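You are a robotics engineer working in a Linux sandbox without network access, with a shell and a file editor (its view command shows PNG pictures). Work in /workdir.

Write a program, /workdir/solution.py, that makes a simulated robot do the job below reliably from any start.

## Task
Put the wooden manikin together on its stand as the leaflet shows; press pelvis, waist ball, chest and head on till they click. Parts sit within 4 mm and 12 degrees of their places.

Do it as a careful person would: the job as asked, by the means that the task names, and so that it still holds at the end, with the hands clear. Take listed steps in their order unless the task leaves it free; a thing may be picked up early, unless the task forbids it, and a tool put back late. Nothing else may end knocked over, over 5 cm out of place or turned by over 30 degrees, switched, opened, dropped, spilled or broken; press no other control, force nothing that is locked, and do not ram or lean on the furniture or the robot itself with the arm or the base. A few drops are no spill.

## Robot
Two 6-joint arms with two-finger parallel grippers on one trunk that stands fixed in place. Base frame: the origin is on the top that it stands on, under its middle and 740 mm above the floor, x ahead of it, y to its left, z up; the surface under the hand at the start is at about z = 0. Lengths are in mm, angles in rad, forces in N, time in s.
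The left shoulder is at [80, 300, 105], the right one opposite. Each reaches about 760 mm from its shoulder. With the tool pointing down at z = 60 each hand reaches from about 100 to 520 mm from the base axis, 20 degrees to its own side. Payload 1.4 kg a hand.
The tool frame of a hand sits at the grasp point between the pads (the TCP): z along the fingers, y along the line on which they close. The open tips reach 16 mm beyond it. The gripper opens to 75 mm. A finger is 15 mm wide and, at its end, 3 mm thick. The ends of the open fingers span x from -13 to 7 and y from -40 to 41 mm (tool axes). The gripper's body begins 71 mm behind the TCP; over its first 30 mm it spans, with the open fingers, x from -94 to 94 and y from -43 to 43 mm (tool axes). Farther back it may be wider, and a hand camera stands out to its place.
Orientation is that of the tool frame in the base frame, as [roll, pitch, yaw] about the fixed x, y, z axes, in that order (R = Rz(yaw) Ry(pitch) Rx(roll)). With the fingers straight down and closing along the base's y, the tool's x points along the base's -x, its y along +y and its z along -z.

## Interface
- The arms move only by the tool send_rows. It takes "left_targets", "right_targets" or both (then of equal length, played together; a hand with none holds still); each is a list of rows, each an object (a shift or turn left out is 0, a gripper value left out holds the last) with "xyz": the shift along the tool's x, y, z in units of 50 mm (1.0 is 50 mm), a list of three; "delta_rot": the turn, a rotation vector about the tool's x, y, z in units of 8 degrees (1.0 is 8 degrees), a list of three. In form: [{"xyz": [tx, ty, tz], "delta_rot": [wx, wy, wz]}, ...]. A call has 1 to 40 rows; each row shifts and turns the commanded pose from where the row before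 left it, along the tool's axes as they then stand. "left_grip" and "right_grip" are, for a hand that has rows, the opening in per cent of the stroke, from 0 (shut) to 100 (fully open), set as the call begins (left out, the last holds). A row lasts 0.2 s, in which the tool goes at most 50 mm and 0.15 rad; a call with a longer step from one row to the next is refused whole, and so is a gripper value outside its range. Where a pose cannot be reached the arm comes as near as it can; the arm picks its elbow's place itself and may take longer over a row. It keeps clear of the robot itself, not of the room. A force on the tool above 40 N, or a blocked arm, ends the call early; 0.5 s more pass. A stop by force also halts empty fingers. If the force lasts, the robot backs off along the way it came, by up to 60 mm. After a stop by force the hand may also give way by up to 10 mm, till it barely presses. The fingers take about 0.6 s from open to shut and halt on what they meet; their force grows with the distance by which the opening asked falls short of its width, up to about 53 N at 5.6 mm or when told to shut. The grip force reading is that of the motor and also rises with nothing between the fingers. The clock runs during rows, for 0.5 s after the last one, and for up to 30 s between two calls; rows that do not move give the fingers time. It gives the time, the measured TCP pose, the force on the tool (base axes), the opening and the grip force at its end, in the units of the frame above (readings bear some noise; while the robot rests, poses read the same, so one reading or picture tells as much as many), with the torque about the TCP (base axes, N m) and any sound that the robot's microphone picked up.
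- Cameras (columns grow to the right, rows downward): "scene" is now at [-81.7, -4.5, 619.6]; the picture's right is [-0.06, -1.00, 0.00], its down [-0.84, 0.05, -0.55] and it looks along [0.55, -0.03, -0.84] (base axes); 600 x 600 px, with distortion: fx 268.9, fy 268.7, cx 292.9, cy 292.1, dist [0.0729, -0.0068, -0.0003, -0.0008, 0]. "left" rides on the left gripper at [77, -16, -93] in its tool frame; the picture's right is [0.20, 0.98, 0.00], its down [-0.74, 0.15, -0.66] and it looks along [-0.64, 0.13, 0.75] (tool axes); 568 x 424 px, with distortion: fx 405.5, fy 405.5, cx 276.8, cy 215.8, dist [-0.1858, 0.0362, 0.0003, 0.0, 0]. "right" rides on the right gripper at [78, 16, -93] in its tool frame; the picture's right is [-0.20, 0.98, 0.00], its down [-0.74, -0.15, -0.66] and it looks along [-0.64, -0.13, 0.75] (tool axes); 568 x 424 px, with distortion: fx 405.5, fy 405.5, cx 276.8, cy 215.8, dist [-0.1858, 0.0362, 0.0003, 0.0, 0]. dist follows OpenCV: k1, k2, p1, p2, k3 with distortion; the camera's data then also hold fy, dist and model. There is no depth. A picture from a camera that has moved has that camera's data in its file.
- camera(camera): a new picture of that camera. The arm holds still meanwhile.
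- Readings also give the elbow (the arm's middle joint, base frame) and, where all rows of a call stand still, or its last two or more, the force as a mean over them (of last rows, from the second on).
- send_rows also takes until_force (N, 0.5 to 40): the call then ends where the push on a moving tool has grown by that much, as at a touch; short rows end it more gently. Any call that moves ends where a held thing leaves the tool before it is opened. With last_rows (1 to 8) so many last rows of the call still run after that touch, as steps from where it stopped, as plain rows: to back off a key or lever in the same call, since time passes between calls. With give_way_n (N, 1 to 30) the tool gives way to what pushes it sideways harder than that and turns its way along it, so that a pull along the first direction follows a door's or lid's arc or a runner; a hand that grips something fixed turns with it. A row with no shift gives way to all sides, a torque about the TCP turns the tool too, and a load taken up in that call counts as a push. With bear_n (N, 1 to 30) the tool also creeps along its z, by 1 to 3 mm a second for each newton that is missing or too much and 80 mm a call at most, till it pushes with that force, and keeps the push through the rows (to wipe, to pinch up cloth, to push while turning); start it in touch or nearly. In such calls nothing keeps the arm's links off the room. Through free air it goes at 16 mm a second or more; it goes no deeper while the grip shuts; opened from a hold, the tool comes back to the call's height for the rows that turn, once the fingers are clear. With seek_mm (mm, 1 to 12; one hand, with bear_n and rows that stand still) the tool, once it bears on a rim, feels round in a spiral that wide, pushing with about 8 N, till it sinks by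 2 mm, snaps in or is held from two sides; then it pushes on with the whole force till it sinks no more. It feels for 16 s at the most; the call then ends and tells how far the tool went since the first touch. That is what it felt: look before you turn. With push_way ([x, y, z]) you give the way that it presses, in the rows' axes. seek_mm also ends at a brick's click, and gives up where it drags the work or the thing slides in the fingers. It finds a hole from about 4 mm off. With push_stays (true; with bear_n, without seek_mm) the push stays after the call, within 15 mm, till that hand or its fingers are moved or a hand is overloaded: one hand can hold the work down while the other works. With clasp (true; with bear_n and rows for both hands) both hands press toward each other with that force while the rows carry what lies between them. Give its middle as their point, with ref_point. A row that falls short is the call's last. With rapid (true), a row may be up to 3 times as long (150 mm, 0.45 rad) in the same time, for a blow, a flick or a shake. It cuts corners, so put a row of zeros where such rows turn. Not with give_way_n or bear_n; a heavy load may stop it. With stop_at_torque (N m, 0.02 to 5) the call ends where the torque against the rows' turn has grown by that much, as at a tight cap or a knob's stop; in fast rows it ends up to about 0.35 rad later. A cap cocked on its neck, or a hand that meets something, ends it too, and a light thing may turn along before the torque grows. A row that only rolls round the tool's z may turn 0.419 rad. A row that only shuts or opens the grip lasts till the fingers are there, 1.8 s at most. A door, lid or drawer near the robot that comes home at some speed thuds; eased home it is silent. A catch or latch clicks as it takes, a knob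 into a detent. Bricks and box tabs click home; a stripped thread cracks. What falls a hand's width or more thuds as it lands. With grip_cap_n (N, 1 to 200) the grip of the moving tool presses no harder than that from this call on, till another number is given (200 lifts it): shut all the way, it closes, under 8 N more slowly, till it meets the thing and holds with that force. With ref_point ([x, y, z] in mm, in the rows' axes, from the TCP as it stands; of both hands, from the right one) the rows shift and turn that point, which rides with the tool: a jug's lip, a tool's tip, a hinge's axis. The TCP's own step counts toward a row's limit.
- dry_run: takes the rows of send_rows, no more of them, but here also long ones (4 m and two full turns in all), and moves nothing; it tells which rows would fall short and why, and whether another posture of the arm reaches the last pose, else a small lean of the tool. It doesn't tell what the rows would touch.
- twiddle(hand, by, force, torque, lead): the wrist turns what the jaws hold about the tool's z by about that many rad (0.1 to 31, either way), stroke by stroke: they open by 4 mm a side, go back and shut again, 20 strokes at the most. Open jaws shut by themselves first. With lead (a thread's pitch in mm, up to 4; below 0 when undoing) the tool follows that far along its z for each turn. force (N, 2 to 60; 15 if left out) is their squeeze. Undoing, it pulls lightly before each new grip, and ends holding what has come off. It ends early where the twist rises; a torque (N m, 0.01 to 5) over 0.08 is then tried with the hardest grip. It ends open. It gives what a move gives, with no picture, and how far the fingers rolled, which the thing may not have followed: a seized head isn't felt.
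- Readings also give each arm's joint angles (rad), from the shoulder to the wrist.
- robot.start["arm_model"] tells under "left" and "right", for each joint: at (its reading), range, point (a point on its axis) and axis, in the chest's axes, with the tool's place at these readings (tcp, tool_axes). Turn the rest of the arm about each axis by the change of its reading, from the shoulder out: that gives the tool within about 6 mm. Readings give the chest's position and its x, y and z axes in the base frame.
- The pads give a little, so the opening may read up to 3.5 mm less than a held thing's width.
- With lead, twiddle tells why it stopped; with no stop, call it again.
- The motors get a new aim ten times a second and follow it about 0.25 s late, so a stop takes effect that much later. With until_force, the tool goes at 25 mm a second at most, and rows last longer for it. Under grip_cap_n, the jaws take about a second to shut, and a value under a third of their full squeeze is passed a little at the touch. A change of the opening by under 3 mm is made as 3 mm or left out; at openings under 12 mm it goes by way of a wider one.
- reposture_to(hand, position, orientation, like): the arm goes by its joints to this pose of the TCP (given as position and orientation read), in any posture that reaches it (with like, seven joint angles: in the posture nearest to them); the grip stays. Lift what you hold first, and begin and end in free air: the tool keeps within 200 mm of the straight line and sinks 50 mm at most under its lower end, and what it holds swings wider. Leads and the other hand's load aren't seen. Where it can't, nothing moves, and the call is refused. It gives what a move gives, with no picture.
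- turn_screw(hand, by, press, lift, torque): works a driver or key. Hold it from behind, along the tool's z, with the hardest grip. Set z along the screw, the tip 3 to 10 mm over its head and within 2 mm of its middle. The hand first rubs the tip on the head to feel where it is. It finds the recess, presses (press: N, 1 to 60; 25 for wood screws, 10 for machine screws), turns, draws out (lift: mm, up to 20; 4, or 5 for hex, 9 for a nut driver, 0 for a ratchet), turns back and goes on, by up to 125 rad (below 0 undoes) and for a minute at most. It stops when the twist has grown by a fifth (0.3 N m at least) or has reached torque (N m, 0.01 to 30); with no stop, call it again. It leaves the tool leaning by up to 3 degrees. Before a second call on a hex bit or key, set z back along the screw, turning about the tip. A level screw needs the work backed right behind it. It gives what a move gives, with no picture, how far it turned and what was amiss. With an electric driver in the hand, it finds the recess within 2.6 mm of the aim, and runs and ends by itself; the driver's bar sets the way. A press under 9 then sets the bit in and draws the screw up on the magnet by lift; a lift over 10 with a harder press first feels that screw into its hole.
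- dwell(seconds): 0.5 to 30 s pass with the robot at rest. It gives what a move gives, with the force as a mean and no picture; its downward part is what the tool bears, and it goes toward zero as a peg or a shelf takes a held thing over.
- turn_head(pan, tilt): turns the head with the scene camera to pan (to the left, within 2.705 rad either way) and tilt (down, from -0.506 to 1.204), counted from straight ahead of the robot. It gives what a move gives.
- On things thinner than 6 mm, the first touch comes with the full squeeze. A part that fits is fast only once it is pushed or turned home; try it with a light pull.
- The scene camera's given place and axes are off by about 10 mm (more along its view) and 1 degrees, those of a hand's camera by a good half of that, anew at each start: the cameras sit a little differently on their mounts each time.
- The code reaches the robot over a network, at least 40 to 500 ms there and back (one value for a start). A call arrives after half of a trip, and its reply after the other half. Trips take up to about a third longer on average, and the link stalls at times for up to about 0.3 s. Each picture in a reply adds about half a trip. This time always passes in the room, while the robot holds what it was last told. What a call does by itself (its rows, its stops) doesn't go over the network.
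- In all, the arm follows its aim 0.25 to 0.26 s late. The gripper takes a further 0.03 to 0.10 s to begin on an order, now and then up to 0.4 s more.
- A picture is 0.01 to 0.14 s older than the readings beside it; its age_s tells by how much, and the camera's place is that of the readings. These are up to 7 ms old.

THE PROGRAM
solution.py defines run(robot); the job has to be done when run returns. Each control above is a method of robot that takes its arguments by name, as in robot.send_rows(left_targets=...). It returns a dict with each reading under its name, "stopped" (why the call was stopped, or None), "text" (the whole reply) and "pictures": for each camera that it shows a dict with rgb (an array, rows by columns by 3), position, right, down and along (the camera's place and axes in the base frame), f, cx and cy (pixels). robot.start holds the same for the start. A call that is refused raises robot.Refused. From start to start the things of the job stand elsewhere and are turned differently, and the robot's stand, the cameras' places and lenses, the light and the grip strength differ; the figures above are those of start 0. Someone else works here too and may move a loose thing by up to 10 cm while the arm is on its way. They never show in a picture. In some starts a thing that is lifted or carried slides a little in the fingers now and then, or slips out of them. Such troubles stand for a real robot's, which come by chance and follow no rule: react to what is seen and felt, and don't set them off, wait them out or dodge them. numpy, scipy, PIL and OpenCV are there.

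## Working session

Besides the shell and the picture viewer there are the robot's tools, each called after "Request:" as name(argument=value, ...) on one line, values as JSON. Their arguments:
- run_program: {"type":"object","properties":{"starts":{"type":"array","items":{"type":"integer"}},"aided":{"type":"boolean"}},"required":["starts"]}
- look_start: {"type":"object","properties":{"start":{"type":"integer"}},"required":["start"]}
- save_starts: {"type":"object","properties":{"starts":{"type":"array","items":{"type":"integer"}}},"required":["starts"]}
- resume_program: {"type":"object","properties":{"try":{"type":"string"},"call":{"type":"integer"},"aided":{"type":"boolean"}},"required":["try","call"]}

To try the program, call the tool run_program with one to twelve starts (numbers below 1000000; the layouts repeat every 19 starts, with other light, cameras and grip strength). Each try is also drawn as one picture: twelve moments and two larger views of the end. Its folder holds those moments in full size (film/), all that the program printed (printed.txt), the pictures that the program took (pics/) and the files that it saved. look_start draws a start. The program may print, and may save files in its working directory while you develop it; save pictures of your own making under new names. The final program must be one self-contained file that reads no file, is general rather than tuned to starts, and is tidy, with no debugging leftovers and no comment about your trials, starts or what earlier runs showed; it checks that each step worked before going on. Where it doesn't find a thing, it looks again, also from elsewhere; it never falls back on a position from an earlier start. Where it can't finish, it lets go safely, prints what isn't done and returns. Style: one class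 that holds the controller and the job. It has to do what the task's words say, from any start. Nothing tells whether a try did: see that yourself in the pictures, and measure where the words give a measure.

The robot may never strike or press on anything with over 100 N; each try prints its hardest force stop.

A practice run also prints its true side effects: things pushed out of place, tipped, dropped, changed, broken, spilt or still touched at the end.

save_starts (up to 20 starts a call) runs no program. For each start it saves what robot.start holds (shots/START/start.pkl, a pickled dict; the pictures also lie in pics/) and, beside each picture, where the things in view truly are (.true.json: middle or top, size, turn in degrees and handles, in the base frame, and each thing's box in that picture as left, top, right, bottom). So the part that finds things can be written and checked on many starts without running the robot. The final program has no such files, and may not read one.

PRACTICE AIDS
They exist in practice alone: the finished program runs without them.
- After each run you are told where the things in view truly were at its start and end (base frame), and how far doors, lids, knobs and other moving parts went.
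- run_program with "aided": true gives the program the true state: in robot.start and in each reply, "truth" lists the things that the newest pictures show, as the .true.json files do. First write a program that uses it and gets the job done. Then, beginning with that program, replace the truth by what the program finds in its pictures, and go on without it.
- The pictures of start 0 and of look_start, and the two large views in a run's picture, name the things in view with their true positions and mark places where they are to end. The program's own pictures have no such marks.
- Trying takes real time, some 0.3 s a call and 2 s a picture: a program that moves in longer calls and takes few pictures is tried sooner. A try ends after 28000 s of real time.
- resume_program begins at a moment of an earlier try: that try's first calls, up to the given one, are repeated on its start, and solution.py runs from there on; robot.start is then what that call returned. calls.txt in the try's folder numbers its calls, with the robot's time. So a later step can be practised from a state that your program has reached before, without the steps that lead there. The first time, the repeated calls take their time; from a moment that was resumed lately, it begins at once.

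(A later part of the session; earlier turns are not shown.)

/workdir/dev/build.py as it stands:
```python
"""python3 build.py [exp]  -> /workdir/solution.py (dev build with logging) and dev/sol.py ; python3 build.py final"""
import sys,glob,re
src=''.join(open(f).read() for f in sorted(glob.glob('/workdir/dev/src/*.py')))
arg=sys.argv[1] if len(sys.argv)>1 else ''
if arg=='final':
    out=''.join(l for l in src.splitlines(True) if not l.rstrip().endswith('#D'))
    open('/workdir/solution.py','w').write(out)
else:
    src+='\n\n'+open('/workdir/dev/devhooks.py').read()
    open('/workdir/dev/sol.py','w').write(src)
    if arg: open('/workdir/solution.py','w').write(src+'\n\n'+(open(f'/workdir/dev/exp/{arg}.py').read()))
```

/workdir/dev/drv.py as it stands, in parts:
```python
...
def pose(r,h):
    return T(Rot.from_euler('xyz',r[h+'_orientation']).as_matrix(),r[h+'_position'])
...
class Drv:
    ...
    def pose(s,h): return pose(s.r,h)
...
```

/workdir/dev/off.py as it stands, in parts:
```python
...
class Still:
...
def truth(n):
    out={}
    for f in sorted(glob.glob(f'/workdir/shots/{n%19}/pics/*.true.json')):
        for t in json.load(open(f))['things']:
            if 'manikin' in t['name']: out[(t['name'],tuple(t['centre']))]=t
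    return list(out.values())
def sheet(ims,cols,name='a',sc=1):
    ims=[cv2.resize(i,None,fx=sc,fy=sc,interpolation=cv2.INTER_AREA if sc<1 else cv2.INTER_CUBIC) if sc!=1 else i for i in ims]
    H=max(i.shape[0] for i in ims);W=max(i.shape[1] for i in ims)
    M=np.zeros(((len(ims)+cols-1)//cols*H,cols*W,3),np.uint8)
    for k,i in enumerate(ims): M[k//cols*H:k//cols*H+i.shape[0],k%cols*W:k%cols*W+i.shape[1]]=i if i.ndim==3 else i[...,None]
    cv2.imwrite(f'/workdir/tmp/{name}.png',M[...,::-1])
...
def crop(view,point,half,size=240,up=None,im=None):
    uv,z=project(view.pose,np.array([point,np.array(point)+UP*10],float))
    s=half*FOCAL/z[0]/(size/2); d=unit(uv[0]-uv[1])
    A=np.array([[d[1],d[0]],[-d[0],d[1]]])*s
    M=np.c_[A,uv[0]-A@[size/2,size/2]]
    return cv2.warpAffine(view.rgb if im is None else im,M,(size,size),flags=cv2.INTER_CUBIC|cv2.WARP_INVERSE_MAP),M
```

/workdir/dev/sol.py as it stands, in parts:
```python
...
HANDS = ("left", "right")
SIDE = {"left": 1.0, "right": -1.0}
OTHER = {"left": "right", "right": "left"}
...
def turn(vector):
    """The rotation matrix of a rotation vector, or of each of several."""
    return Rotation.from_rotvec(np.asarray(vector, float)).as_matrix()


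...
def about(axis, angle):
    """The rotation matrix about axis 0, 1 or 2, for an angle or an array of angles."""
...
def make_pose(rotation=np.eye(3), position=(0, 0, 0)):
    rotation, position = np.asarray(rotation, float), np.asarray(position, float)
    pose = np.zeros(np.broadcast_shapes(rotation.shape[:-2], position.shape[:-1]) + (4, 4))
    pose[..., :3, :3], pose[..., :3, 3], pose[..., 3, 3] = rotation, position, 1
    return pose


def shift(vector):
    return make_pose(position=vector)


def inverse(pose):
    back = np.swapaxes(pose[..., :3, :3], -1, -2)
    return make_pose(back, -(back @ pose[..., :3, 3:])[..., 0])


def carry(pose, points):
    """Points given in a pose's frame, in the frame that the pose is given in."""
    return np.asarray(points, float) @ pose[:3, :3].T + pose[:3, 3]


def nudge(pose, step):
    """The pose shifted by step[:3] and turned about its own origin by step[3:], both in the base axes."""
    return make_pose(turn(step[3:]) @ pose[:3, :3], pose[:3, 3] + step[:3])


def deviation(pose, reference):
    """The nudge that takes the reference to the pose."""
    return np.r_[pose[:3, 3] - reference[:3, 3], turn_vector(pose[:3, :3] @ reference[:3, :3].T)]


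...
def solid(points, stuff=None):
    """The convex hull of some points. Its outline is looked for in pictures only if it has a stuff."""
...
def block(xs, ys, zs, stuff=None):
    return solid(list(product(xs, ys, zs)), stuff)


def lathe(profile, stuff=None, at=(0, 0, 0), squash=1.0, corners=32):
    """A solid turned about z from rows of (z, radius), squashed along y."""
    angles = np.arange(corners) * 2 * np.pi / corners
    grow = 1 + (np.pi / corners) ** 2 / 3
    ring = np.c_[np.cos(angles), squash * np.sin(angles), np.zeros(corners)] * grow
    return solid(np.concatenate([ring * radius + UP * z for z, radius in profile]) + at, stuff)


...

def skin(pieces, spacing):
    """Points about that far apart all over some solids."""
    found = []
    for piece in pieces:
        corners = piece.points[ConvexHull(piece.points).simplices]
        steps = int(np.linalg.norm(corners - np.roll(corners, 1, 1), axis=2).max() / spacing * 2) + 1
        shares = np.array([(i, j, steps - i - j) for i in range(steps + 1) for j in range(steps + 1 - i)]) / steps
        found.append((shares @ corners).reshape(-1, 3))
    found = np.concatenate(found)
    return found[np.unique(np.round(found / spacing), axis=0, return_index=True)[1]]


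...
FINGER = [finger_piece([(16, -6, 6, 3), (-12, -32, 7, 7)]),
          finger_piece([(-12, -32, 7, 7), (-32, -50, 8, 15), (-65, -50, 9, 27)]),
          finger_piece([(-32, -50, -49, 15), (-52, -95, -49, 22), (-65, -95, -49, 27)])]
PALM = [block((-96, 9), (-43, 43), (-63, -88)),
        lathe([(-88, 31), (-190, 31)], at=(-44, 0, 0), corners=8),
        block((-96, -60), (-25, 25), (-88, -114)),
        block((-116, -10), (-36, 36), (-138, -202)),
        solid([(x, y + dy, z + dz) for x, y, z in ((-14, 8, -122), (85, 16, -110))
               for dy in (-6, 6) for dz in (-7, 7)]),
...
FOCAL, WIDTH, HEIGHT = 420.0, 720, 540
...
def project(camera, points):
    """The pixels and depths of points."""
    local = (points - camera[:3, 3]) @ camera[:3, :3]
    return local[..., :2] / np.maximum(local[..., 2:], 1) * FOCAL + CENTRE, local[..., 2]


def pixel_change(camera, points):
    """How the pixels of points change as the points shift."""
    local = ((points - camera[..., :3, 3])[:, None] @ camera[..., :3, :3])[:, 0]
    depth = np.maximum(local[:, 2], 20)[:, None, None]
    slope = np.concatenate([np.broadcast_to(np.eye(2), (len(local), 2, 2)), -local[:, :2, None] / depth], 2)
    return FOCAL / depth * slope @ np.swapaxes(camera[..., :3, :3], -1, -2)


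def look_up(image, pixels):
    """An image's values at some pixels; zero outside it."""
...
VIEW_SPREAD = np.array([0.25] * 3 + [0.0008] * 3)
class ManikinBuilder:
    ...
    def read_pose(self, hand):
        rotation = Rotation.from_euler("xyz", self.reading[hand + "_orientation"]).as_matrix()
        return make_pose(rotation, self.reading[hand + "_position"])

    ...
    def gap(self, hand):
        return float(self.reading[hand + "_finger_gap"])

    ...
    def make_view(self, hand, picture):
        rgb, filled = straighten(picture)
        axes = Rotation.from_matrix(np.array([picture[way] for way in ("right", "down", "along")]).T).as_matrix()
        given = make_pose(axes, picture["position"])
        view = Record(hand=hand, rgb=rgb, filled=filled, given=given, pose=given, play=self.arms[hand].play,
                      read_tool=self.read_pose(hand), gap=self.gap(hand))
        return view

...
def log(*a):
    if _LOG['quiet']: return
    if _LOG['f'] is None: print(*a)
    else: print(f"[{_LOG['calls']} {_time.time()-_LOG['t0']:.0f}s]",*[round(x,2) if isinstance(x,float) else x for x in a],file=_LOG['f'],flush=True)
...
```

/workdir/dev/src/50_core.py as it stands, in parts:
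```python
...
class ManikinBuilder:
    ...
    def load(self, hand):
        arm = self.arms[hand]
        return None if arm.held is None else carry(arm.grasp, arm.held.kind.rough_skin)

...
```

View /workdir/tmp/a.png

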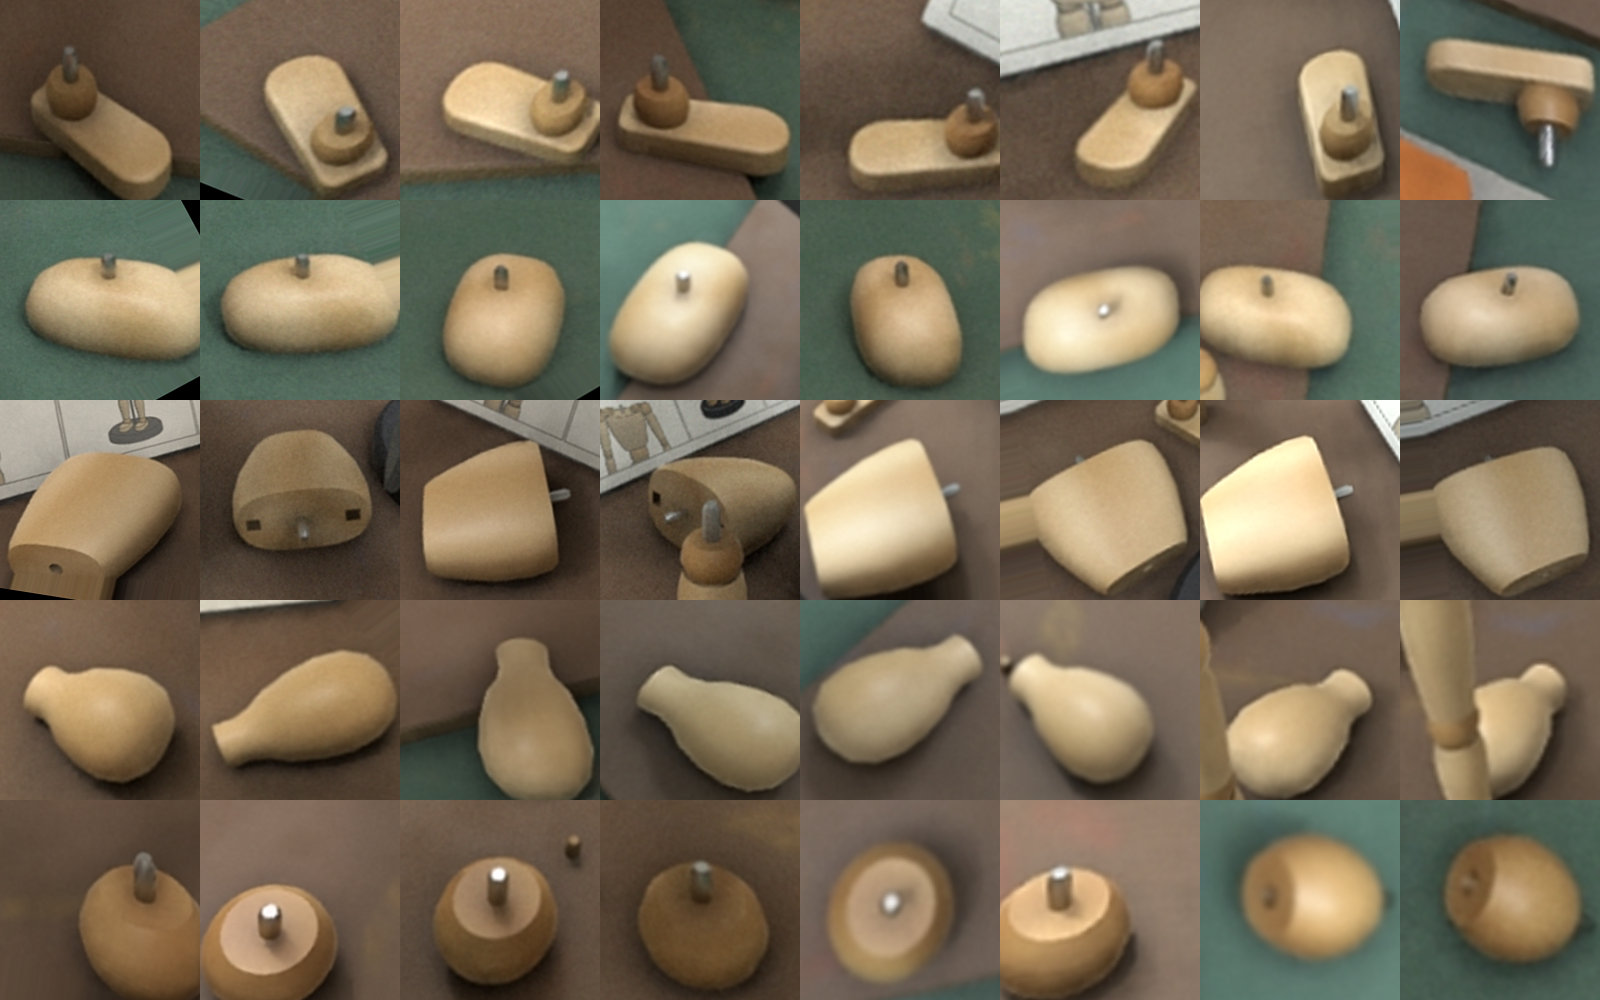

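```bash
cd /workdir/dev; cat > t2.py <<'E'
from off import *
ims=[]
data={n:pickle.load(open(f'/workdir/tmp/cal{n}.pkl','rb'))[1] for n in (0,6,3,8,15,16)}
c=[]
for n,V in data.items():
    for t in truth(n):
        if t['name']!='manikin arm': continue
        for v in V:
            p=np.array(t['centre'])+[0,0,10]; uv,z=project(v.pose,p); 
            if z>50 and ((200<uv[0]<520 and 70<uv[1]<330) or (100<uv[0]<620 and 70<uv[1]<180)): c.append((z,v,p,n))
c.sort(key=lambda a:a[0]); print([(int(a[0]),a[3]) for a in c])
ims+=[crop(v,p,75,330)[0] for _,v,p,n in c[:10]]
sheet(ims,5)
E
rm -f ../tmp/a.png; python3 t2.py; python3 - <<'E'
import pickle
for r in ('006_start0','007_start0','008_start0','009_start0','004_start0'):
    try: L=pickle.load(open(f'/workdir/runs/{r}/log.pkl','rb')); print(r,[p['cam'][0]+':'+p['tag'] for p in L])
    except Exception as e: print(r,e)
E
```

```text
[(159, 0), (205, 0), (206, 6), (208, 0), (211, 0), (213, 6), (215, 0), (216, 6), (230, 6), (231, 0), (237, 0), (238, 0), (238, 6), (242, 8), (243, 3), (245, 16), (249, 6), (253, 0), (256, 16), (260, 8), (268, 15), (269, 15), (273, 16), (273, 6), (285, 3), (299, 8), (306, 8), (308, 0), (310, 3), (322, 15), (331, 16), (332, 8), (344, 8), (344, 8), (354, 16), (360, 3), (382, 8), (386, 3), (387, 15), (396, 15), (398, 15), (409, 0), (414, 16), (421, 16), (425, 8), (460, 6), (468, 3), (469, 16), (470, 0), (475, 3), (481, 8), (483, 8), (489, 15), (490, 16), (490, 6), (492, 8), (502, 16), (503, 6), (504, 0), (511, 0), (513, 15), (536, 3), (542, 15), (633, 6), (647, 0)]
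006_start0 [Errno 2] No such file or directory: '/workdir/runs/006_start0/log.pkl'
007_start0 ['l:own', 'r:own', 'l:own', 'r:own', 'l:own', 'r:own', 'l:own', 'r:own', 'l:own', 'r:own', 'l:own', 'r:own', 'l:own', 'r:own']
008_start0 ['r:other', 'r:other', 'r:other', 'r:other', 'r:other', 'r:other', 'r:other', 'r:other', 'r:other', 'r:other', 'r:other', 'r:other', 'r:other', 'r:other', 'r:other', 'r:other', 'r:other', 'r:other']
009_start0 ['l:foot before', 'l:foot held', 'r:foot', 'r:foot', 'r:foot', 'r:foot', 'r:foot', 'r:foot', 'l:foot own', 'l:shin before', 'l:shin held', 'r:shin', 'r:shin', 'r:shin', 'r:shin', 'r:shin', 'r:shin', 'l:shin own', 'l:thigh before', 'l:thigh held', 'r:thigh', 'r:thigh', 'r:thigh', 'r:thigh', 'r:thigh', 'r:thigh', 'l:thigh own', 'r:ball before', 'r:ball held', 'l:ball', 'l:ball', 'l:ball', 'l:ball', 'l:ball', 'l:ball', 'r:ball own', 'r:pelvis before', 'r:pelvis held', 'l:pelvis', 'l:pelvis', 'l:pelvis', 'l:pelvis', 'l:pelvis', 'l:pelvis', 'r:pelvis own', 'r:chest before', 'r:chest held', 'l:chest', 'l:chest', 'l:chest', 'l:chest', 'l:chest', 'l:chest', 'r:chest own', 'r:head before', 'r:head held', 'l:head', 'l:head', 'l:head', 'l:head', 'l:head', 'l:head', 'r:head own']
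004_start0 ['l:[224, 218, 25]', 'l:[224, 218, 25]', 'l:[224, 218, 25]', 'l:[215, 95, 50]', 'l:[231, 35, 50]', 'l:[335, -40, 90]', 'l:[335, -40, 160]', 'l:[425, 200, 140]', 'l:[425, 200, 90]', 'r:[307, -177, 26]', 'r:[307, -177, 26]', 'r:[335, -40, 30]', 'r:[335, -40, 30]', 'r:[221, -139, 50]', 'r:[148, -69, 30]', 'r:[196, -292, 17]']
```

View /workdir/tmp/a.png

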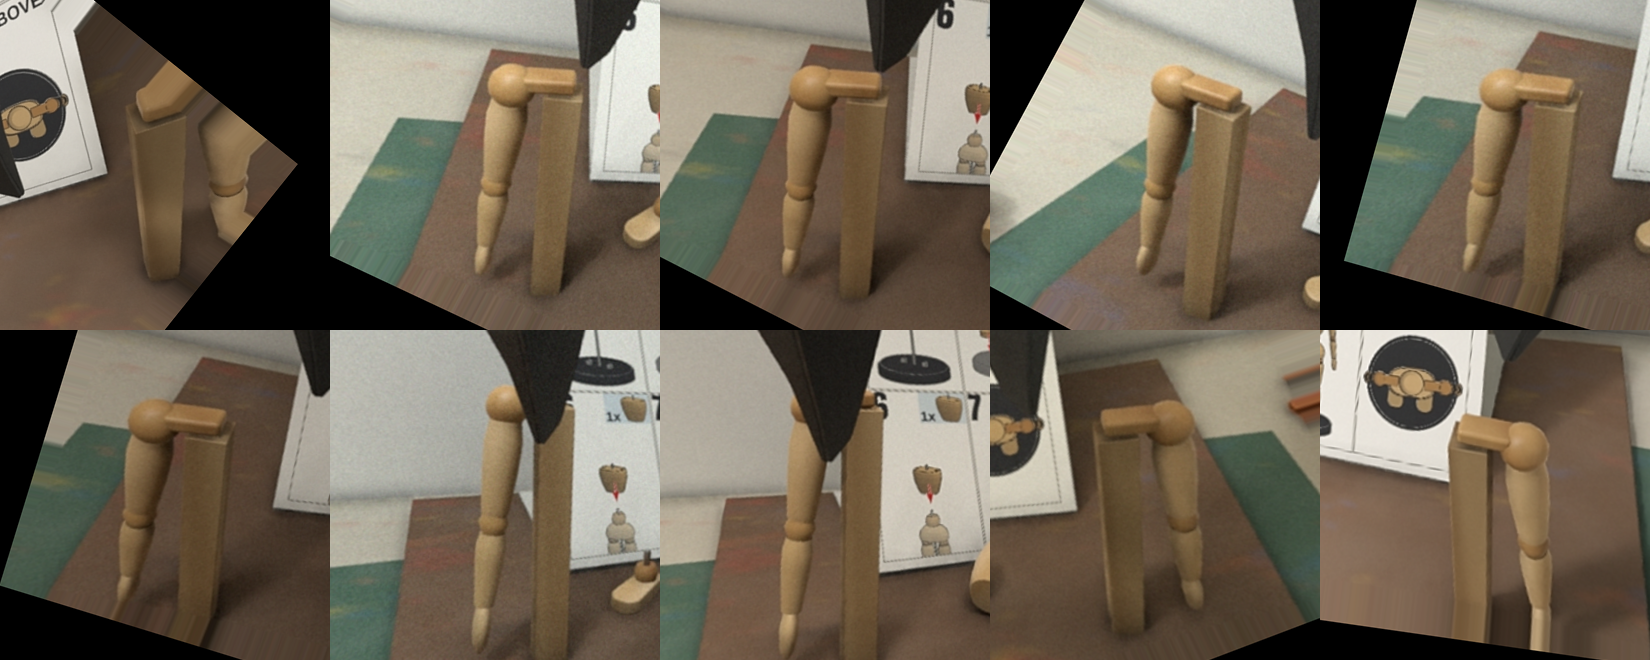

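```bash
cd /workdir/dev; python3 - <<'E'
s=open('src/20_solids.py').read()
i=s.index("def lathe("); j=s.index("def skin(")
s=s[:i]+'''def loft(rows, stuff=None, at=(0, 0, 0), power=2.0, corners=32):
    """A solid round about z, from rows of (z, radius) or (z, half depth, half width); a higher power is squarer."""
    angles = np.arange(corners) * 2 * np.pi / corners
    ring = np.c_[np.cos(angles), np.sin(angles)]
    ring *= (1 + (np.pi / corners) ** 2 / 3) / np.linalg.norm(ring, power, axis=1, keepdims=True)
    return solid(np.concatenate([np.c_[ring * row[1:], np.full(corners, row[0])] for row in rows]) + at, stuff)


def ball(middle, radius, low, high, stuff, at=(0, 0, 0)):
    """A ball on the z axis, cut flat at two heights."""
    angles = np.linspace(*np.arcsin(np.clip((np.array([low, high]) - middle) / radius, -0.99, 0.99)), 9)
    return loft(np.c_[middle + radius * np.sin(angles), radius * np.cos(angles)], stuff, at, corners=24)


'''+s[j:]
s=s.replace("lathe([(-88, 31)","loft([(-88, 31)")
open('src/20_solids.py','w').write(s)
E
cat > shapes.py <<'E'
"""parametric shapes for measuring"""
from sol import *
P={'foot':dict(heel=12,toe=32,w=9.5,rt=9.4,rh=4,t=10,ch=1.2,bz=15,br=8,top=20,pr=2.5,pl=11),
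'shin':dict(r0=6.6,r1=7.3,r2=8.4,r3=9.6,r4=10.4,r5=10.1,r6=8.7,e=48,bz=52.5,br=9.5,top=58,pr=2.5,pl=11),
'thigh':dict(r0=8,r1=9.4,r2=10.8,r3=12.2,r4=13,r5=12.6,r6=11,e=52,bz=56,br=10.5,top=62,pr=2.5,pl=11),
'pelvis':dict(a0=13,a1=16.5,a2=18.5,a3=19,a4=18,a5=15.5,a6=11,b0=25,b1=28.5,b2=30.5,b3=31,b4=29.5,b5=26,b6=19,pw=2.6,top=30,pr=2.5,pl=11),
'ball':dict(bz=11,br=15,top=22,pr=2.5,pl=11),
'chest':dict(a0=13,a1=15,a2=16.8,a3=18.2,a4=19,a5=18.2,a6=15,b0=19,b1=22.5,b2=26,b3=29,b4=31,b5=31,b6=29,pw=2.6,top=52,pr=2.5,pl=11,hy=22,hw=3.2),
'head':dict(n=7,nz=9,r0=7.5,r1=11,r2=13.8,r3=15.6,r4=15.8,r5=13.8,r6=10,r7=4,top=48),
'arm':dict(bx=5,b0=5,bh=9,sy=27,sz=2,sr=9.3,u0=7.6,u1=8.4,u2=7.8,u3=5.8,ez=-58,er=6.2,f0=5.3,f1=6.2,f2=5.4,f3=3.8,fz=-101,hx=5,hy=3.3,end=-121,lean=0.0),
'stand':dict(R=60,t=12,ch=1.5,rr=2,top=169,py=19,pw=3.2,ph=7,rx=0,px=0),
'post':dict(wx=7.5,wy=7.5,h=132)}
def peg(p): return loft([(p['top']+0.05,p['pr']),(p['top']+p['pl']-1,p['pr']),(p['top']+p['pl'],p['pr']-0.7)],'steel',corners=16)
def sole(p):
    a=np.linspace(0,np.pi/2,7); pts=[]
    for z,ins in((0,p['ch']),(p['ch'],0),(p['t']-p['ch'],0),(p['t'],p['ch'])):
        for sx,end,r in((-1,p['toe'],p['rt']),(1,p['heel'],p['rh'])):
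            for sy in(1,-1): pts.append(np.c_[sx*(end-r+(r-ins)*np.cos(a)),sy*(p['w']-r+(r-ins)*np.sin(a)),np.full(7,z)])
    return solid(np.concatenate(pts),'wood')
def make(k,p=None):
    p=p or P[k]
    if k=='foot': return [sole(p),ball(p['bz'],p['br'],p['t'],p['top'],'wood'),peg(p)]
    if k in('shin','thigh'):
        zs=np.array([0,.17,.34,.51,.68,.85,1])*p['e']
        return [loft([(z,p[f'r{i}']) for i,z in enumerate(zs)],'wood'),ball(p['bz'],p['br'],p['e'],p['top'],'wood'),peg(p)]
    if k=='pelvis':
        zs=np.array([0,.1,.27,.48,.7,.88,1])*p['top']
        return [loft([(z,p[f'a{i}'],p[f'b{i}']) for i,z in enumerate(zs)],'wood',power=p['pw'],corners=48),peg(p)]
    if k=='ball': return [ball(p['bz'],p['br'],0,p['top'],'wood'),peg(p)]
    if k=='chest':
        zs=np.array([0,.17,.34,.52,.7,.86,1])*p['top']; w=p['hw']
        return [loft([(z,p[f'a{i}'],p[f'b{i}']) for i,z in enumerate(zs)],'wood',power=p['pw'],corners=48),peg(p)]+[block((-w,w),(y-w,y+w),(p['top'],p['top']+.1),'hole') for y in(-p['hy'],p['hy'])]
    if k=='head':
        zs=p['nz']+np.array([0,.15,.3,.47,.64,.8,.92,1])*(p['top']-p['nz'])
        return [loft([(z,p[f'r{i}']) for i,z in enumerate(zs)],'wood'),loft([(0,p['n']),(p['nz']+1,p['n'])],'wood',corners=24)]
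    if k=='arm':
        at=(0,p['sy'],0); sz=p['sz']
        up=loft([(z,p[f'u{i}']) for i,z in enumerate(np.linspace(sz-5,p['ez']+3,4))],'wood',at,corners=20)
        fo=loft([(z,p[f'f{i}']) for i,z in enumerate(np.linspace(p['ez']-3,p['fz'],4))],'wood',at,corners=20)
        L=p['fz']-p['end']
        ha=loft([(p['fz']+1,p['hx']*.65,p['hy']*.9),(p['fz']-.35*L,p['hx'],p['hy']),(p['fz']-.75*L,p['hx']*.85,p['hy']*.85),(p['end'],p['hx']*.35,p['hy']*.35)],'wood',at,corners=20)
        limb=[up,ball(p['ez'],p['er'],p['ez']-4,p['ez']+4,'wood',at),fo,ha]
        limb=[solid(q.points+np.outer(sz-q.points[:,2],[0,p['lean'],0]),'wood') for q in limb]
        bar=solid([(sx*(p['bx']-c[0]),y,z) for sx in(1,-1) for y0 in(0,1) for c in((0,1,1),(1,0,1),(1,1,0)) for y in[(-p['b0']+c[1],p['sy']-3)[y0]] for z in(c[2],p['bh']-c[2])],'wood')
        return [bar,ball(sz,p['sr'],-99,99,'wood',at)]+limb
    if k=='stand':
        w=p['pw']
        return [loft([(0,p['R']),(p['t']-p['ch'],p['R']),(p['t'],p['R']-p['ch'])],'black',corners=72),loft([(p['t'],p['rr']),(p['top'],p['rr'])],'steel',(p['rx'],0,0),corners=12)]+[block((p['px']-w,p['px']+w),(y-w,y+w),(p['t'],p['t']+p['ph']),'steel') for y in(-p['py'],p['py'])]
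    if k=='post': return [block((-p['wx'],p['wx']),(-p['wy'],p['wy']),(0,p['h']),'wood')]
E
cat > src/40_edges.py <<'E'


# ---------------------------------------------------------------- outlines

EDGE_SPACING = 4.0
TONE_MIX = np.array([[0.3, 0.5, 0.2], [1.3, -1.3, 0], [0.55, 0.55, -1.1]], np.float32)


def outline(camera, piece, spacing=EDGE_SPACING):
    """Points on a solid's outline and its outward normals in the picture. The camera is in the solid's frame."""
    pixels, depth = project(camera, piece.points)
    if depth.min() < 15 or (pixels.max(0) < 0).any() or (pixels.min(0) > (WIDTH, HEIGHT)).any():
        return np.zeros((0, 3)), np.zeros((0, 2))
    ring = cv2.convexHull(pixels.astype(np.float32), returnPoints=False)[:, 0]
    following = np.roll(ring, -1)
    sides = pixels[following] - pixels[ring]
    lengths = np.linalg.norm(sides, axis=1)
    ends = np.cumsum(lengths)
    places = np.arange(spacing / 2, ends[-1], spacing)
    k = np.searchsorted(ends, places)
    share = ((ends[k] - places) / lengths[k])[:, None]
    points = piece.points[ring[k]] * share + piece.points[following[k]] * (1 - share)
    return points, sides[k, ::-1] * (1, -1) / lengths[k, None]


def hidden_by(piece, eye, points, margin):
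    """Which points a solid, grown by a margin, hides from the eye. All is in the solid's frame."""
    ways = points - eye
    along = np.clip(ways @ (piece.middle - eye) / (ways ** 2).sum(1), 0, 1)
    hidden = np.linalg.norm(eye + along[:, None] * ways - piece.middle, axis=1) < piece.radius + margin
    if hidden.any():
        rates = ways[hidden] @ piece.planes[:, :3].T + 1e-12
        crossing = (margin - piece.planes @ np.r_[eye, 1]) / rates
        hidden[hidden] = np.where(rates < 0, crossing, 0).max(1) < np.where(rates > 0, crossing, 1).min(1).clip(max=1)
    return hidden


def hand_screens(hand, tool, gap):
    """A hand as rows of (solid, pose, margin, owner), for what it hides."""
    fingers = [(piece, tool @ np.diag([1, side, 1, 1]) @ shift((0, gap / 2, 0)), 1.2, None)
               for side in (1, -1) for piece in FINGER]
    return fingers + [(piece, tool @ np.diag([1, -SIDE[hand], 1, 1]), 3.0, None) for piece in PALM]


def visible_edges(view, thing, screens, spacing=EDGE_SPACING):
    """The points of a thing's outline that the view shows, in the thing's frame."""
    camera = inverse(thing.pose) @ view.pose
    pieces = thing.kind.pieces
    outlines = [outline(camera, piece, spacing) for piece in pieces]
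    points, normals = (np.concatenate(parts) for parts in zip(*outlines))
    piece_of = np.repeat(np.arange(len(pieces)), [len(part) for part, _ in outlines])
    world = carry(thing.pose, points)
    seen = look_up(view.usable, project(view.pose, world)[0]) > 0.99 if len(points) else np.zeros(0, bool)
    if seen.any():
        for k, piece in enumerate(pieces):
            others = seen & (piece_of != k)
            seen[others] = ~hidden_by(piece, camera[:3, 3], points[others], 0.0)
        eye, middle = view.pose[:3, 3], carry(thing.pose, thing.kind.middle)
        along = np.clip((screens.middles - eye) @ (middle - eye) / np.sum((middle - eye) ** 2), 0, 1)
        aside = np.linalg.norm(eye + along[:, None] * (middle - eye) - screens.middles, axis=1)
        for k in np.nonzero(aside < screens.radii + thing.kind.radius)[0]:
            piece, back, margin, owner = screens.rows[k]
            if owner is not thing:
                seen[seen] = ~hidden_by(piece, carry(back, eye), carry(back, world[seen]), margin)
    return Record(points=points[seen], normals=normals[seen], piece=piece_of[seen])


def gather_screens(rows):
    return Record(rows=[(piece, inverse(pose), margin, owner) for piece, pose, margin, owner in rows],
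                  middles=np.array([carry(pose, piece.middle) for piece, pose, _, _ in rows]),
                  radii=np.array([piece.radius + margin for piece, _, margin, _ in rows]))


def match_edges(view, pixels, normals, wooden, reach):
    """How far along each normal the picture's edge lies, and how sure that is, from 0 to 1."""
    steps = np.arange(-np.ceil(2 * reach) - 4, np.ceil(2 * reach) + 5)
    lines = pixels[:, None] + steps[:, None] * normals[:, None]
    aside = normals[:, None, ::-1] * (1.3, -1.3)
    tones = sum(look_up(view.tones, lines + k * aside) for k in (-1, 0, 1)) / 3
    slope = np.linalg.norm(tones[:, 2:, :3] - tones[:, :-2, :3], axis=2)
    strength = slope / (tones[:, 1:-1, 0] + 25)
    inside, outside = tones[:, :-6, 3], tones[:, 6:, 3]
    fitting = np.where(wooden[:, None], (0.1 + inside) * (1.1 - 0.7 * outside * (outside > inside - 0.2)), 1.0)
    peak = (slope[:, 2:-2] >= slope[:, 1:-3]) & (slope[:, 2:-2] >= slope[:, 3:-1])
    sureness = peak * fitting * strength[:, 2:-2] ** 2 / (strength[:, 2:-2] ** 2 + 0.13 ** 2)
    best = (sureness * np.exp(-0.5 * (steps[3:-3] / (reach + 0.5)) ** 2)).argmax(1)
    rows = np.arange(len(best))
    before, at, after = (slope[rows, best + k] for k in (1, 2, 3))
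    between = 0.5 * (before - after) / np.minimum(before - 2 * at + after, -1e-6)
    return steps[3:-3][best] + np.clip(between, -0.5, 0.5), sureness[rows, best].clip(max=1)
E
cat >> src/60_seeing.py <<'E'

    def screens(self, view):
        """All that may hide something in a view."""
        arm = self.arms[view.hand]
        tool = view.pose @ inverse(arm.mount @ make_pose(turn(arm.errors[3:6]), arm.errors[:3]))
        rows = hand_screens(view.hand, tool, view.gap) + view.other_hand
        return gather_screens(rows + [(piece, thing.pose, 0.7, thing) for thing in self.things
                                      if thing.pose is not None for piece in thing.kind.pieces])

    def fit(self, views, things, reaches, view_spread=None):
        """Moves things, and with a spread also the views, till their outlines lie on the pictures' edges.

        Each thing is drawn toward its prior by its firmness. Afterwards its support tells what share of its
        outline was found, and its spread how well its pose is known.
        """
        first_view = 6 * len(things)
        size = first_view + 6 * len(views)
        screens, edges = [self.screens(view) for view in views], {}
        for round_, reach in enumerate(reaches):
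            terms = []
            for (i, view), (j, thing) in product(enumerate(views), enumerate(things)):
                if round_ == 0 or reach != reaches[round_ - 1] and (i, j) in edges:
                    edges[i, j] = visible_edges(view, thing, screens[i], max(EDGE_SPACING, reach))
                    if len(edges[i, j].points) < 4:
                        del edges[i, j]
                if (i, j) not in edges:
                    continue
                edge = edges[i, j]
                world = carry(thing.pose, edge.points)
                edge.miss, edge.sure = match_edges(view, project(view.pose, world)[0], edge.normals,
                                                   thing.kind.wooden[edge.piece], reach)
                way = (edge.normals[:, None] @ pixel_change(view.pose, world))[:, 0]
                change = np.c_[way, np.cross(world - thing.pose[:3, 3], way),
                               -way, -np.cross(world - view.pose[:3, 3], way)]
                terms.append((np.r_[6 * j:6 * j + 6, first_view + 6 * i:first_view + 6 * i + 6], change, edge))
            prior, off = np.zeros((size, size)), np.zeros(size)
            for j, thing in enumerate(things):
                prior[6 * j:6 * j + 6, 6 * j:6 * j + 6] = thing.firmness
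                off[6 * j:6 * j + 6] = deviation(thing.pose, thing.prior)
            for i, view in enumerate(views):
                place = np.arange(6) + first_view + 6 * i
                prior[place, place] = 1e9 if view_spread is None else view_spread ** -2.0
                off[place] = 0 if view_spread is None else deviation(view.pose, view.prior)
            step = np.zeros(size)
            for _ in range(3):
                firmness, pull = prior.copy(), -prior @ off
                for place, change, edge in terms:
                    left = edge.miss - change @ step[place]
                    weight = edge.sure / (1 + (left / (0.6 * reach)) ** 2) ** 2 / max(0.8, 0.6 * reach) ** 2
                    firmness[np.ix_(place, place)] += change.T * weight @ change
                    pull[place] += change.T @ (weight * edge.miss)
                step = np.linalg.solve(firmness, pull)
            for moving, part in zip([*things, *views], step.reshape(-1, 6)):
                moving.pose = nudge(moving.pose, part)
        spread = np.linalg.inv(firmness)
        for j, thing in enumerate(things):
            mine = [edge for (_, k), edge in edges.items() if k == j]
            thing.seen = sum(len(edge.miss) for edge in mine)
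            thing.support = sum((edge.sure * np.exp(-0.5 * edge.miss ** 2)).sum() for edge in mine) / (thing.seen + 10)
            thing.spread = spread[6 * j:6 * j + 6, 6 * j:6 * j + 6]
        self.last_edges = edges  #D
        return spread
E
python3 - <<'E'
s=open('/workdir/dev/src/60_seeing.py').read()
s=s.replace("read_tool=self.read_pose(hand), gap=self.gap(hand))","""read_tool=self.read_pose(hand), gap=self.gap(hand),
                      other_hand=hand_screens(OTHER[hand], self.tool(OTHER[hand]), self.gap(OTHER[hand])))""")
open('/workdir/dev/src/60_seeing.py','w').write(s)
E
python3 build.py
cat >> off.py <<'E'
def prep(v,wood=None):
    rgb=cv2.GaussianBlur(v.rgb.astype(np.float32),(0,0),0.7)
    v.tones=np.dstack([rgb@TONE_MIX.T,np.full(rgb.shape[:2],0.7,np.float32) if wood is None else wood])
    v.usable=cv2.erode(v.filled.astype(np.float32),np.ones((7,7))); v.prior=v.pose.copy()
    if not hasattr(v,'other_hand'): v.other_hand=[]
def mkkind(name,pieces):
    pts=np.concatenate([p.points for p in pieces]); m=(pts.min(0)+pts.max(0))/2
    return Record(name=name,pieces=pieces,middle=m,radius=np.linalg.norm(pts-m,axis=1).max(),wooden=np.array([p.stuff=='wood' for p in pieces]))
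def mkthing(kind,pose,sp=10,sr=0.3): return Record(kind=kind,pose=pose,prior=pose.copy(),firmness=np.diag([sp**-2.]*3+[sr**-2.]*3))
def overlay(b,view,things,point,half,size=240,match=True):
    im,M=crop(view,point,half,size); Mi=cv2.invertAffineTransform(M); sc=b.screens(view)
    for t in things:
        e=visible_edges(view,t,sc,3)
        if not len(e.points): continue
        uv=project(view.pose,carry(t.pose,e.points))[0]
        for p in uv@Mi[:,:2].T+Mi[:,2]:
            x,y=np.round(p).astype(int)
            if 0<=x<size-1 and 0<=y<size-1: im[y:y+1+(size>300),x:x+1+(size>300)]=(0,255,255)
    return im
E
cat > t3.py <<'E'
from off import *
import shapes
K={k:mkkind(k,shapes.make(k)) for k in shapes.P}
def from_truth(b,V,n):
    T=truth(n); sx,sy=np.mean([t['centre'][:2] for t in T if t['name']=='manikin arm'],0)-[90,5]
    groups=[[mkthing(K['stand'],shift((sx,sy,9)))]]
    for s,y in((1,234),(-1,-224)):
        groups+=[[mkthing(K['post'],shift((sx+90,sy+y,9)))],[mkthing(K['arm'],make_pose(about(2,0 if s>0 else np.pi),(sx+90,sy+y,143)))]]
    for t in T:
        k=t['name'].split()[-1]
        if k not in K or k in('arm','stand'): continue
        yaw=np.radians(t['yaw']+90); c=np.array(t['centre'])
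        if t['tilt']<5: Rs=[about(2,yaw+a) for a in([0,np.pi] if k=='foot' else [0])]
        elif k=='chest': Rs=[about(2,yaw+a)@about(1,np.radians(t['tilt'])) for a in np.arange(4)*np.pi/2]
        elif k in('foot','pelvis'): Rs=[about(2,a)@about(ax,s*np.radians(t['tilt'])) for a in np.arange(12)*np.pi/6 for s in(1,-1) for ax in ([0] if k=='foot' else [1])]
        else: Rs=[about(2,a)@about(1,np.radians(min(t['tilt'],180-t['tilt']) if k=='head' else t['tilt'])) for a in np.arange(12)*np.pi/6]
        g=[mkthing(K[k],make_pose(R,c-R@K[k].middle)) for R in Rs]
        for x in g: x.truth=t
        groups.append(g)
    b.things=[]
    for g in groups:
        c=carry(g[0].pose,g[0].kind.middle)
        vs=sorted([v for v in V if project(v.pose,c)[1]>50 and (np.abs(project(v.pose,c)[0]-[360,190])<[300,160]).all()],key=lambda v:np.linalg.norm(v.pose[:3,3]-c))[:12]
        for x in g: b.fit(vs,[x],[12,8,8,5,3,2,1.5])
        best=max(g,key=lambda x:x.support); b.things.append(best)
    return b.things
if __name__=='__main__':
  for n in map(int,sys.argv[1:]):
    b=ManikinBuilder(Still(n)); b.arms,V=pickle.load(open(f'/workdir/tmp/cal{n}.pkl','rb'))
    for v in V: prep(v)
    t0=time.time(); T=from_truth(b,V,n); b.fit(V,T,[3,2,1.5,1.5],VIEW_SPREAD*1.5); print(n,time.time()-t0)
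    for t in T:
        if len(sys.argv)<3: print(t.kind.name,t.pose[:3,3],'z',t.pose[:3,2],'x',t.pose[:3,0],t.seen,round(t.support,2),getattr(t,'truth',{}).get('centre'),getattr(t,'truth',{}).get('yaw'))
    pickle.dump(([(t.kind.name,t.pose,t.support) for t in T],[v.pose for v in V]),open(f'/workdir/tmp/fit{n}.pkl','wb'))
    ims=[]
    for j,t in enumerate(T):
        c=carry(t.pose,t.kind.middle)
        best=sorted([(len(e.miss),i) for (i,k),e in b.last_edges.items() if k==j])[::-1][:2]
        ims+=[overlay(b,V[i],T,c,t.kind.radius*1.1,260) for _,i in best]
    sheet(ims,6)
E
rm -f ../tmp/a.png; python3 t3.py 0
```

```text
0 3.292424440383911
stand [332.58 -47.37   9.57] z [0.03 0.05 1.  ] x [ 1.   -0.05 -0.03] 8499 0.28 None None
post [428.93 196.58   4.75] z [0.04 0.11 0.99] x [ 0.95  0.29 -0.07] 973 0.11 None None
arm [425.47 197.24 143.99] z [-0.01 -0.01  1.  ] x [1.   0.01 0.01] 585 0.09 None None
post [ 433.39 -260.78    7.62] z [-0.11 -0.03  0.99] x [ 0.99 -0.06  0.1 ] 1467 0.04 None None
arm [ 431.77 -262.81  137.04] z [0.12 0.01 0.99] x [-0.99 -0.1   0.12] 1523 0.07 None None
foot [223.62 204.31  13.12] z [0.04 0.07 1.  ] x [-0.35 -0.93  0.08] 85 0.21 [224.0, 218.0, 25.0] 157.0
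shin [381.87  40.07   9.01] z [-0.03  0.05  1.  ] x [ 0.69  0.72 -0.02] 1641 0.11 [381.0, 49.0, 44.0] -43.0
thigh [235.04  31.71   7.32] z [-0.09  0.02  1.  ] x [ 0.96 -0.28  0.09] 784 0.09 [231.0, 35.0, 46.0] -99.0
foot [473.46 116.9    8.13] z [0.08 0.16 0.98] x [ 0.65 -0.76  0.07] 1064 0.13 [468.0, 127.0, 25.0] -140.0
shin [216.56  90.38   5.21] z [-0.07  0.15  0.99] x [ 0.28 -0.94  0.16] 438 0.08 [215.0, 95.0, 44.0] -165.0
thigh [ 213.65 -145.98    9.74] z [0.08 0.04 1.  ] x [-0.81  0.59  0.04] 1884 0.11 [221.0, -139.0, 46.0] 63.0
pelvis [142.67 -77.64  -1.32] z [0.1  0.3  0.95] x [ 0.26  0.91 -0.31] 269 0.22 [148.0, -69.0, 21.0] -13.0
ball [ 303.6  -178.36    8.63] z [ 0.25 -0.12  0.96] x [ 0.41 -0.89 -0.22] 1550 0.05 [307.0, -177.0, 26.0] -152.0
chest [433.63 -64.66  18.83] z [0.14 0.98 0.11] x [-0.01  0.12 -0.99] 2211 0.28 [440.0, -23.0, 27.0] 173.0
head [ 209.02 -305.72   21.6 ] z [-0.91  0.36 -0.2 ] x [ 0.2  -0.04 -0.98] 166 0.26 [196.0, -292.0, 17.0] -118.0
```

View /workdir/tmp/a.png

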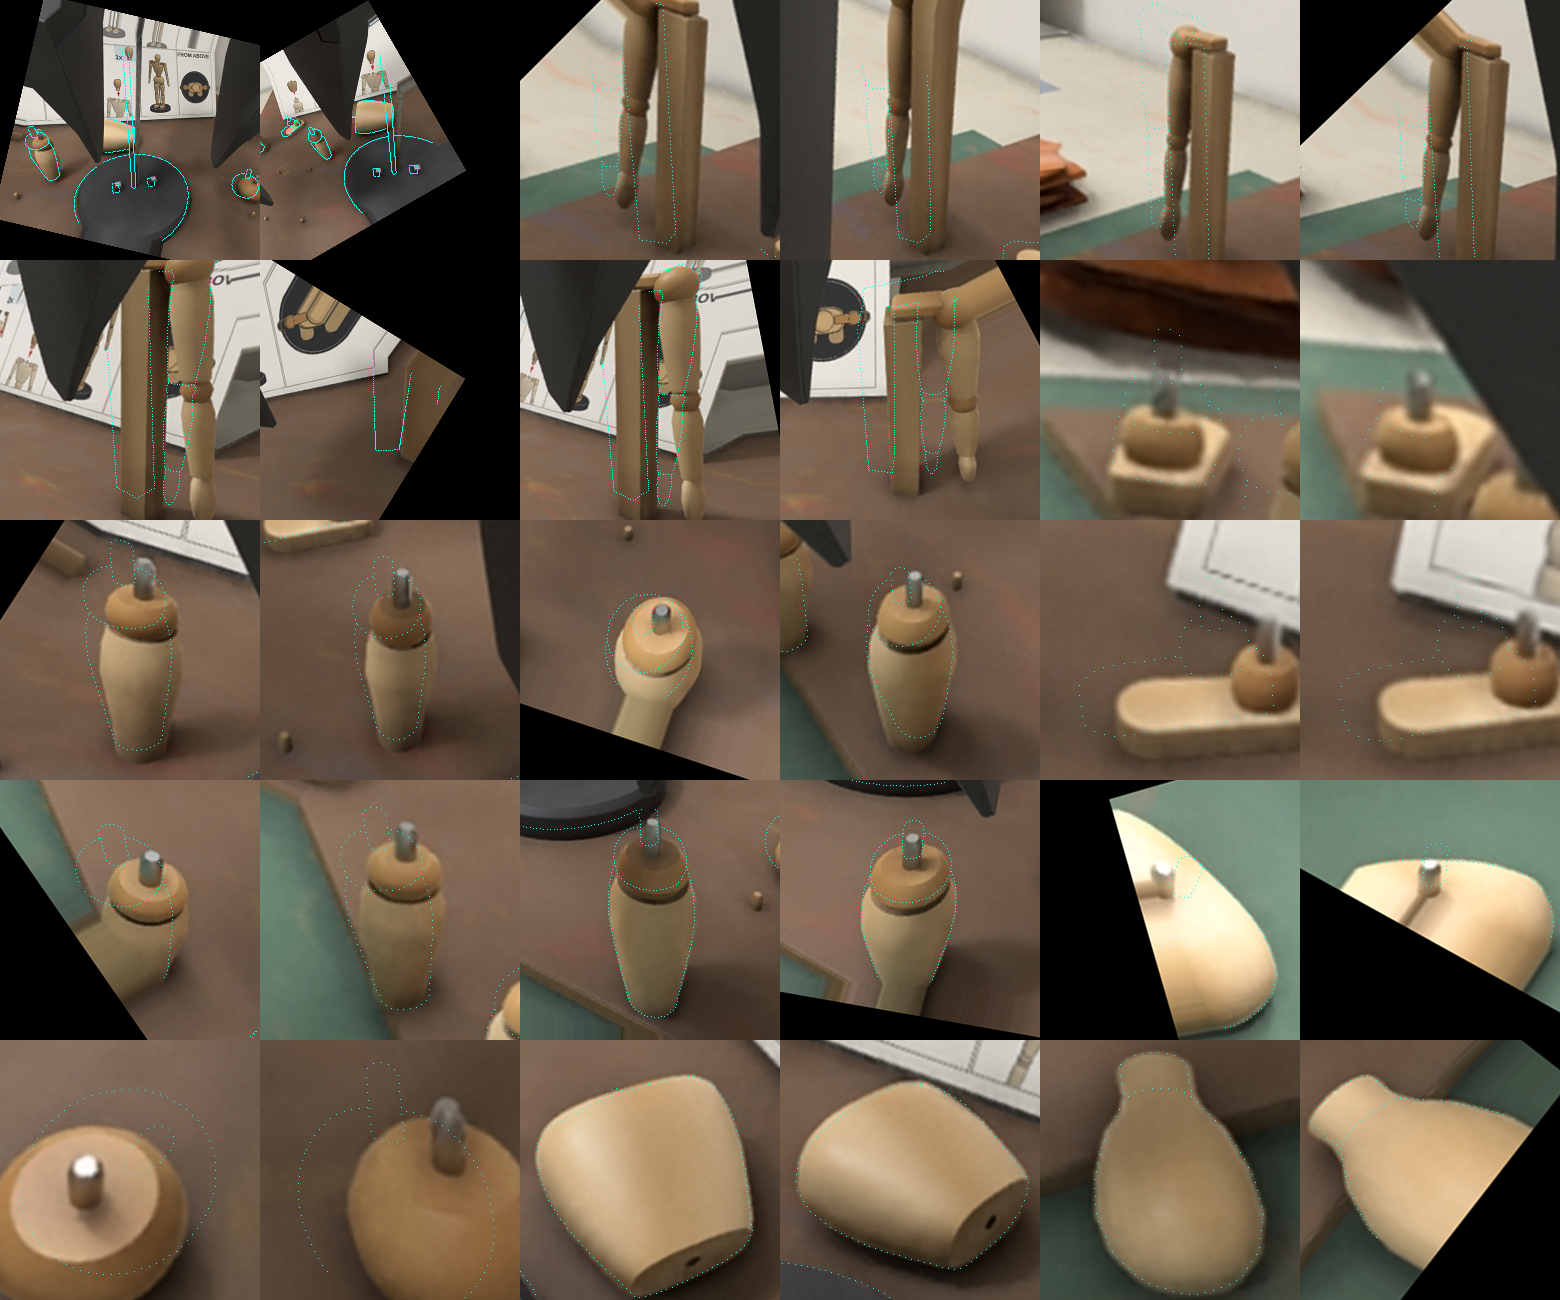

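```bash
cd /workdir/dev; cat >> off.py <<'E'
def white_of(V):
    px=np.concatenate([v.rgb[::6,::6][v.filled[::6,::6]] for v in V]).astype(float)
    px=px[px.max(1)<245]; px=px[px.min(1)>np.percentile(px.min(1),88)]
    w=np.median(px/px.mean(1,keepdims=True),0); return w
def feats(v,w,s=1.0):
    l=np.log(cv2.GaussianBlur(v.rgb.astype(np.float32),(0,0),s)/w.astype(np.float32)+4)
    return np.dstack([l[...,0]-l[...,1],l[...,1]-l[...,2],l[...,1]])
E
cat > t4.py <<'E'
from off import *
ims=[]
for n in (0,3,7,8,10,15,16):
    arms,V=pickle.load(open(f'/workdir/tmp/cal{n}.pkl','rb'))
    for h in HANDS:
        W=[v for v in V if v.hand==h]; w=white_of(W)
        F=np.concatenate([feats(v,w)[::2,::2][v.filled[::2,::2]] for v in W[:13]])
        H=np.histogram2d(F[:,1],F[:,0],bins=200,range=[[-.3,.9],[-.5,.7]])[0][::-1]
        im=cv2.applyColorMap((np.log1p(H)/np.log1p(H.max())*255).astype(np.uint8),cv2.COLORMAP_JET)[...,::-1].copy()
        for x in np.arange(-.4,.7,.2): cv2.line(im,(int((x+.5)/1.2*200),0),(int((x+.5)/1.2*200),200),(255,255,255) if abs(x)<.01 else (90,90,90),1)
        for y in np.arange(-.2,.9,.2): cv2.line(im,(0,int((.9-y)/1.2*200)),(200,int((.9-y)/1.2*200)),(255,255,255) if abs(y)<.01 else (90,90,90),1)
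        ims.append(im); print(n,h,w)
sheet(ims,7,sc=1.1)
E
rm -f ../tmp/a.png; python3 t4.py
```

```text
0 left [1.01 1.02 0.98]
0 right [1.02 1.01 0.97]
3 left [1.01 1.02 0.97]
3 right [0.98 1.01 1.01]
7 left [1.01 1.01 0.98]
7 right [1.   1.01 0.99]
8 left [1.   1.02 0.98]
8 right [0.97 1.02 1.01]
10 left [1.07 1.03 0.9 ]
10 right [1.05 1.03 0.92]
15 left [0.99 1.02 1.  ]
15 right [1.   1.02 0.99]
16 left [0.99 1.   1.01]
16 right [0.98 1.01 1.01]
```

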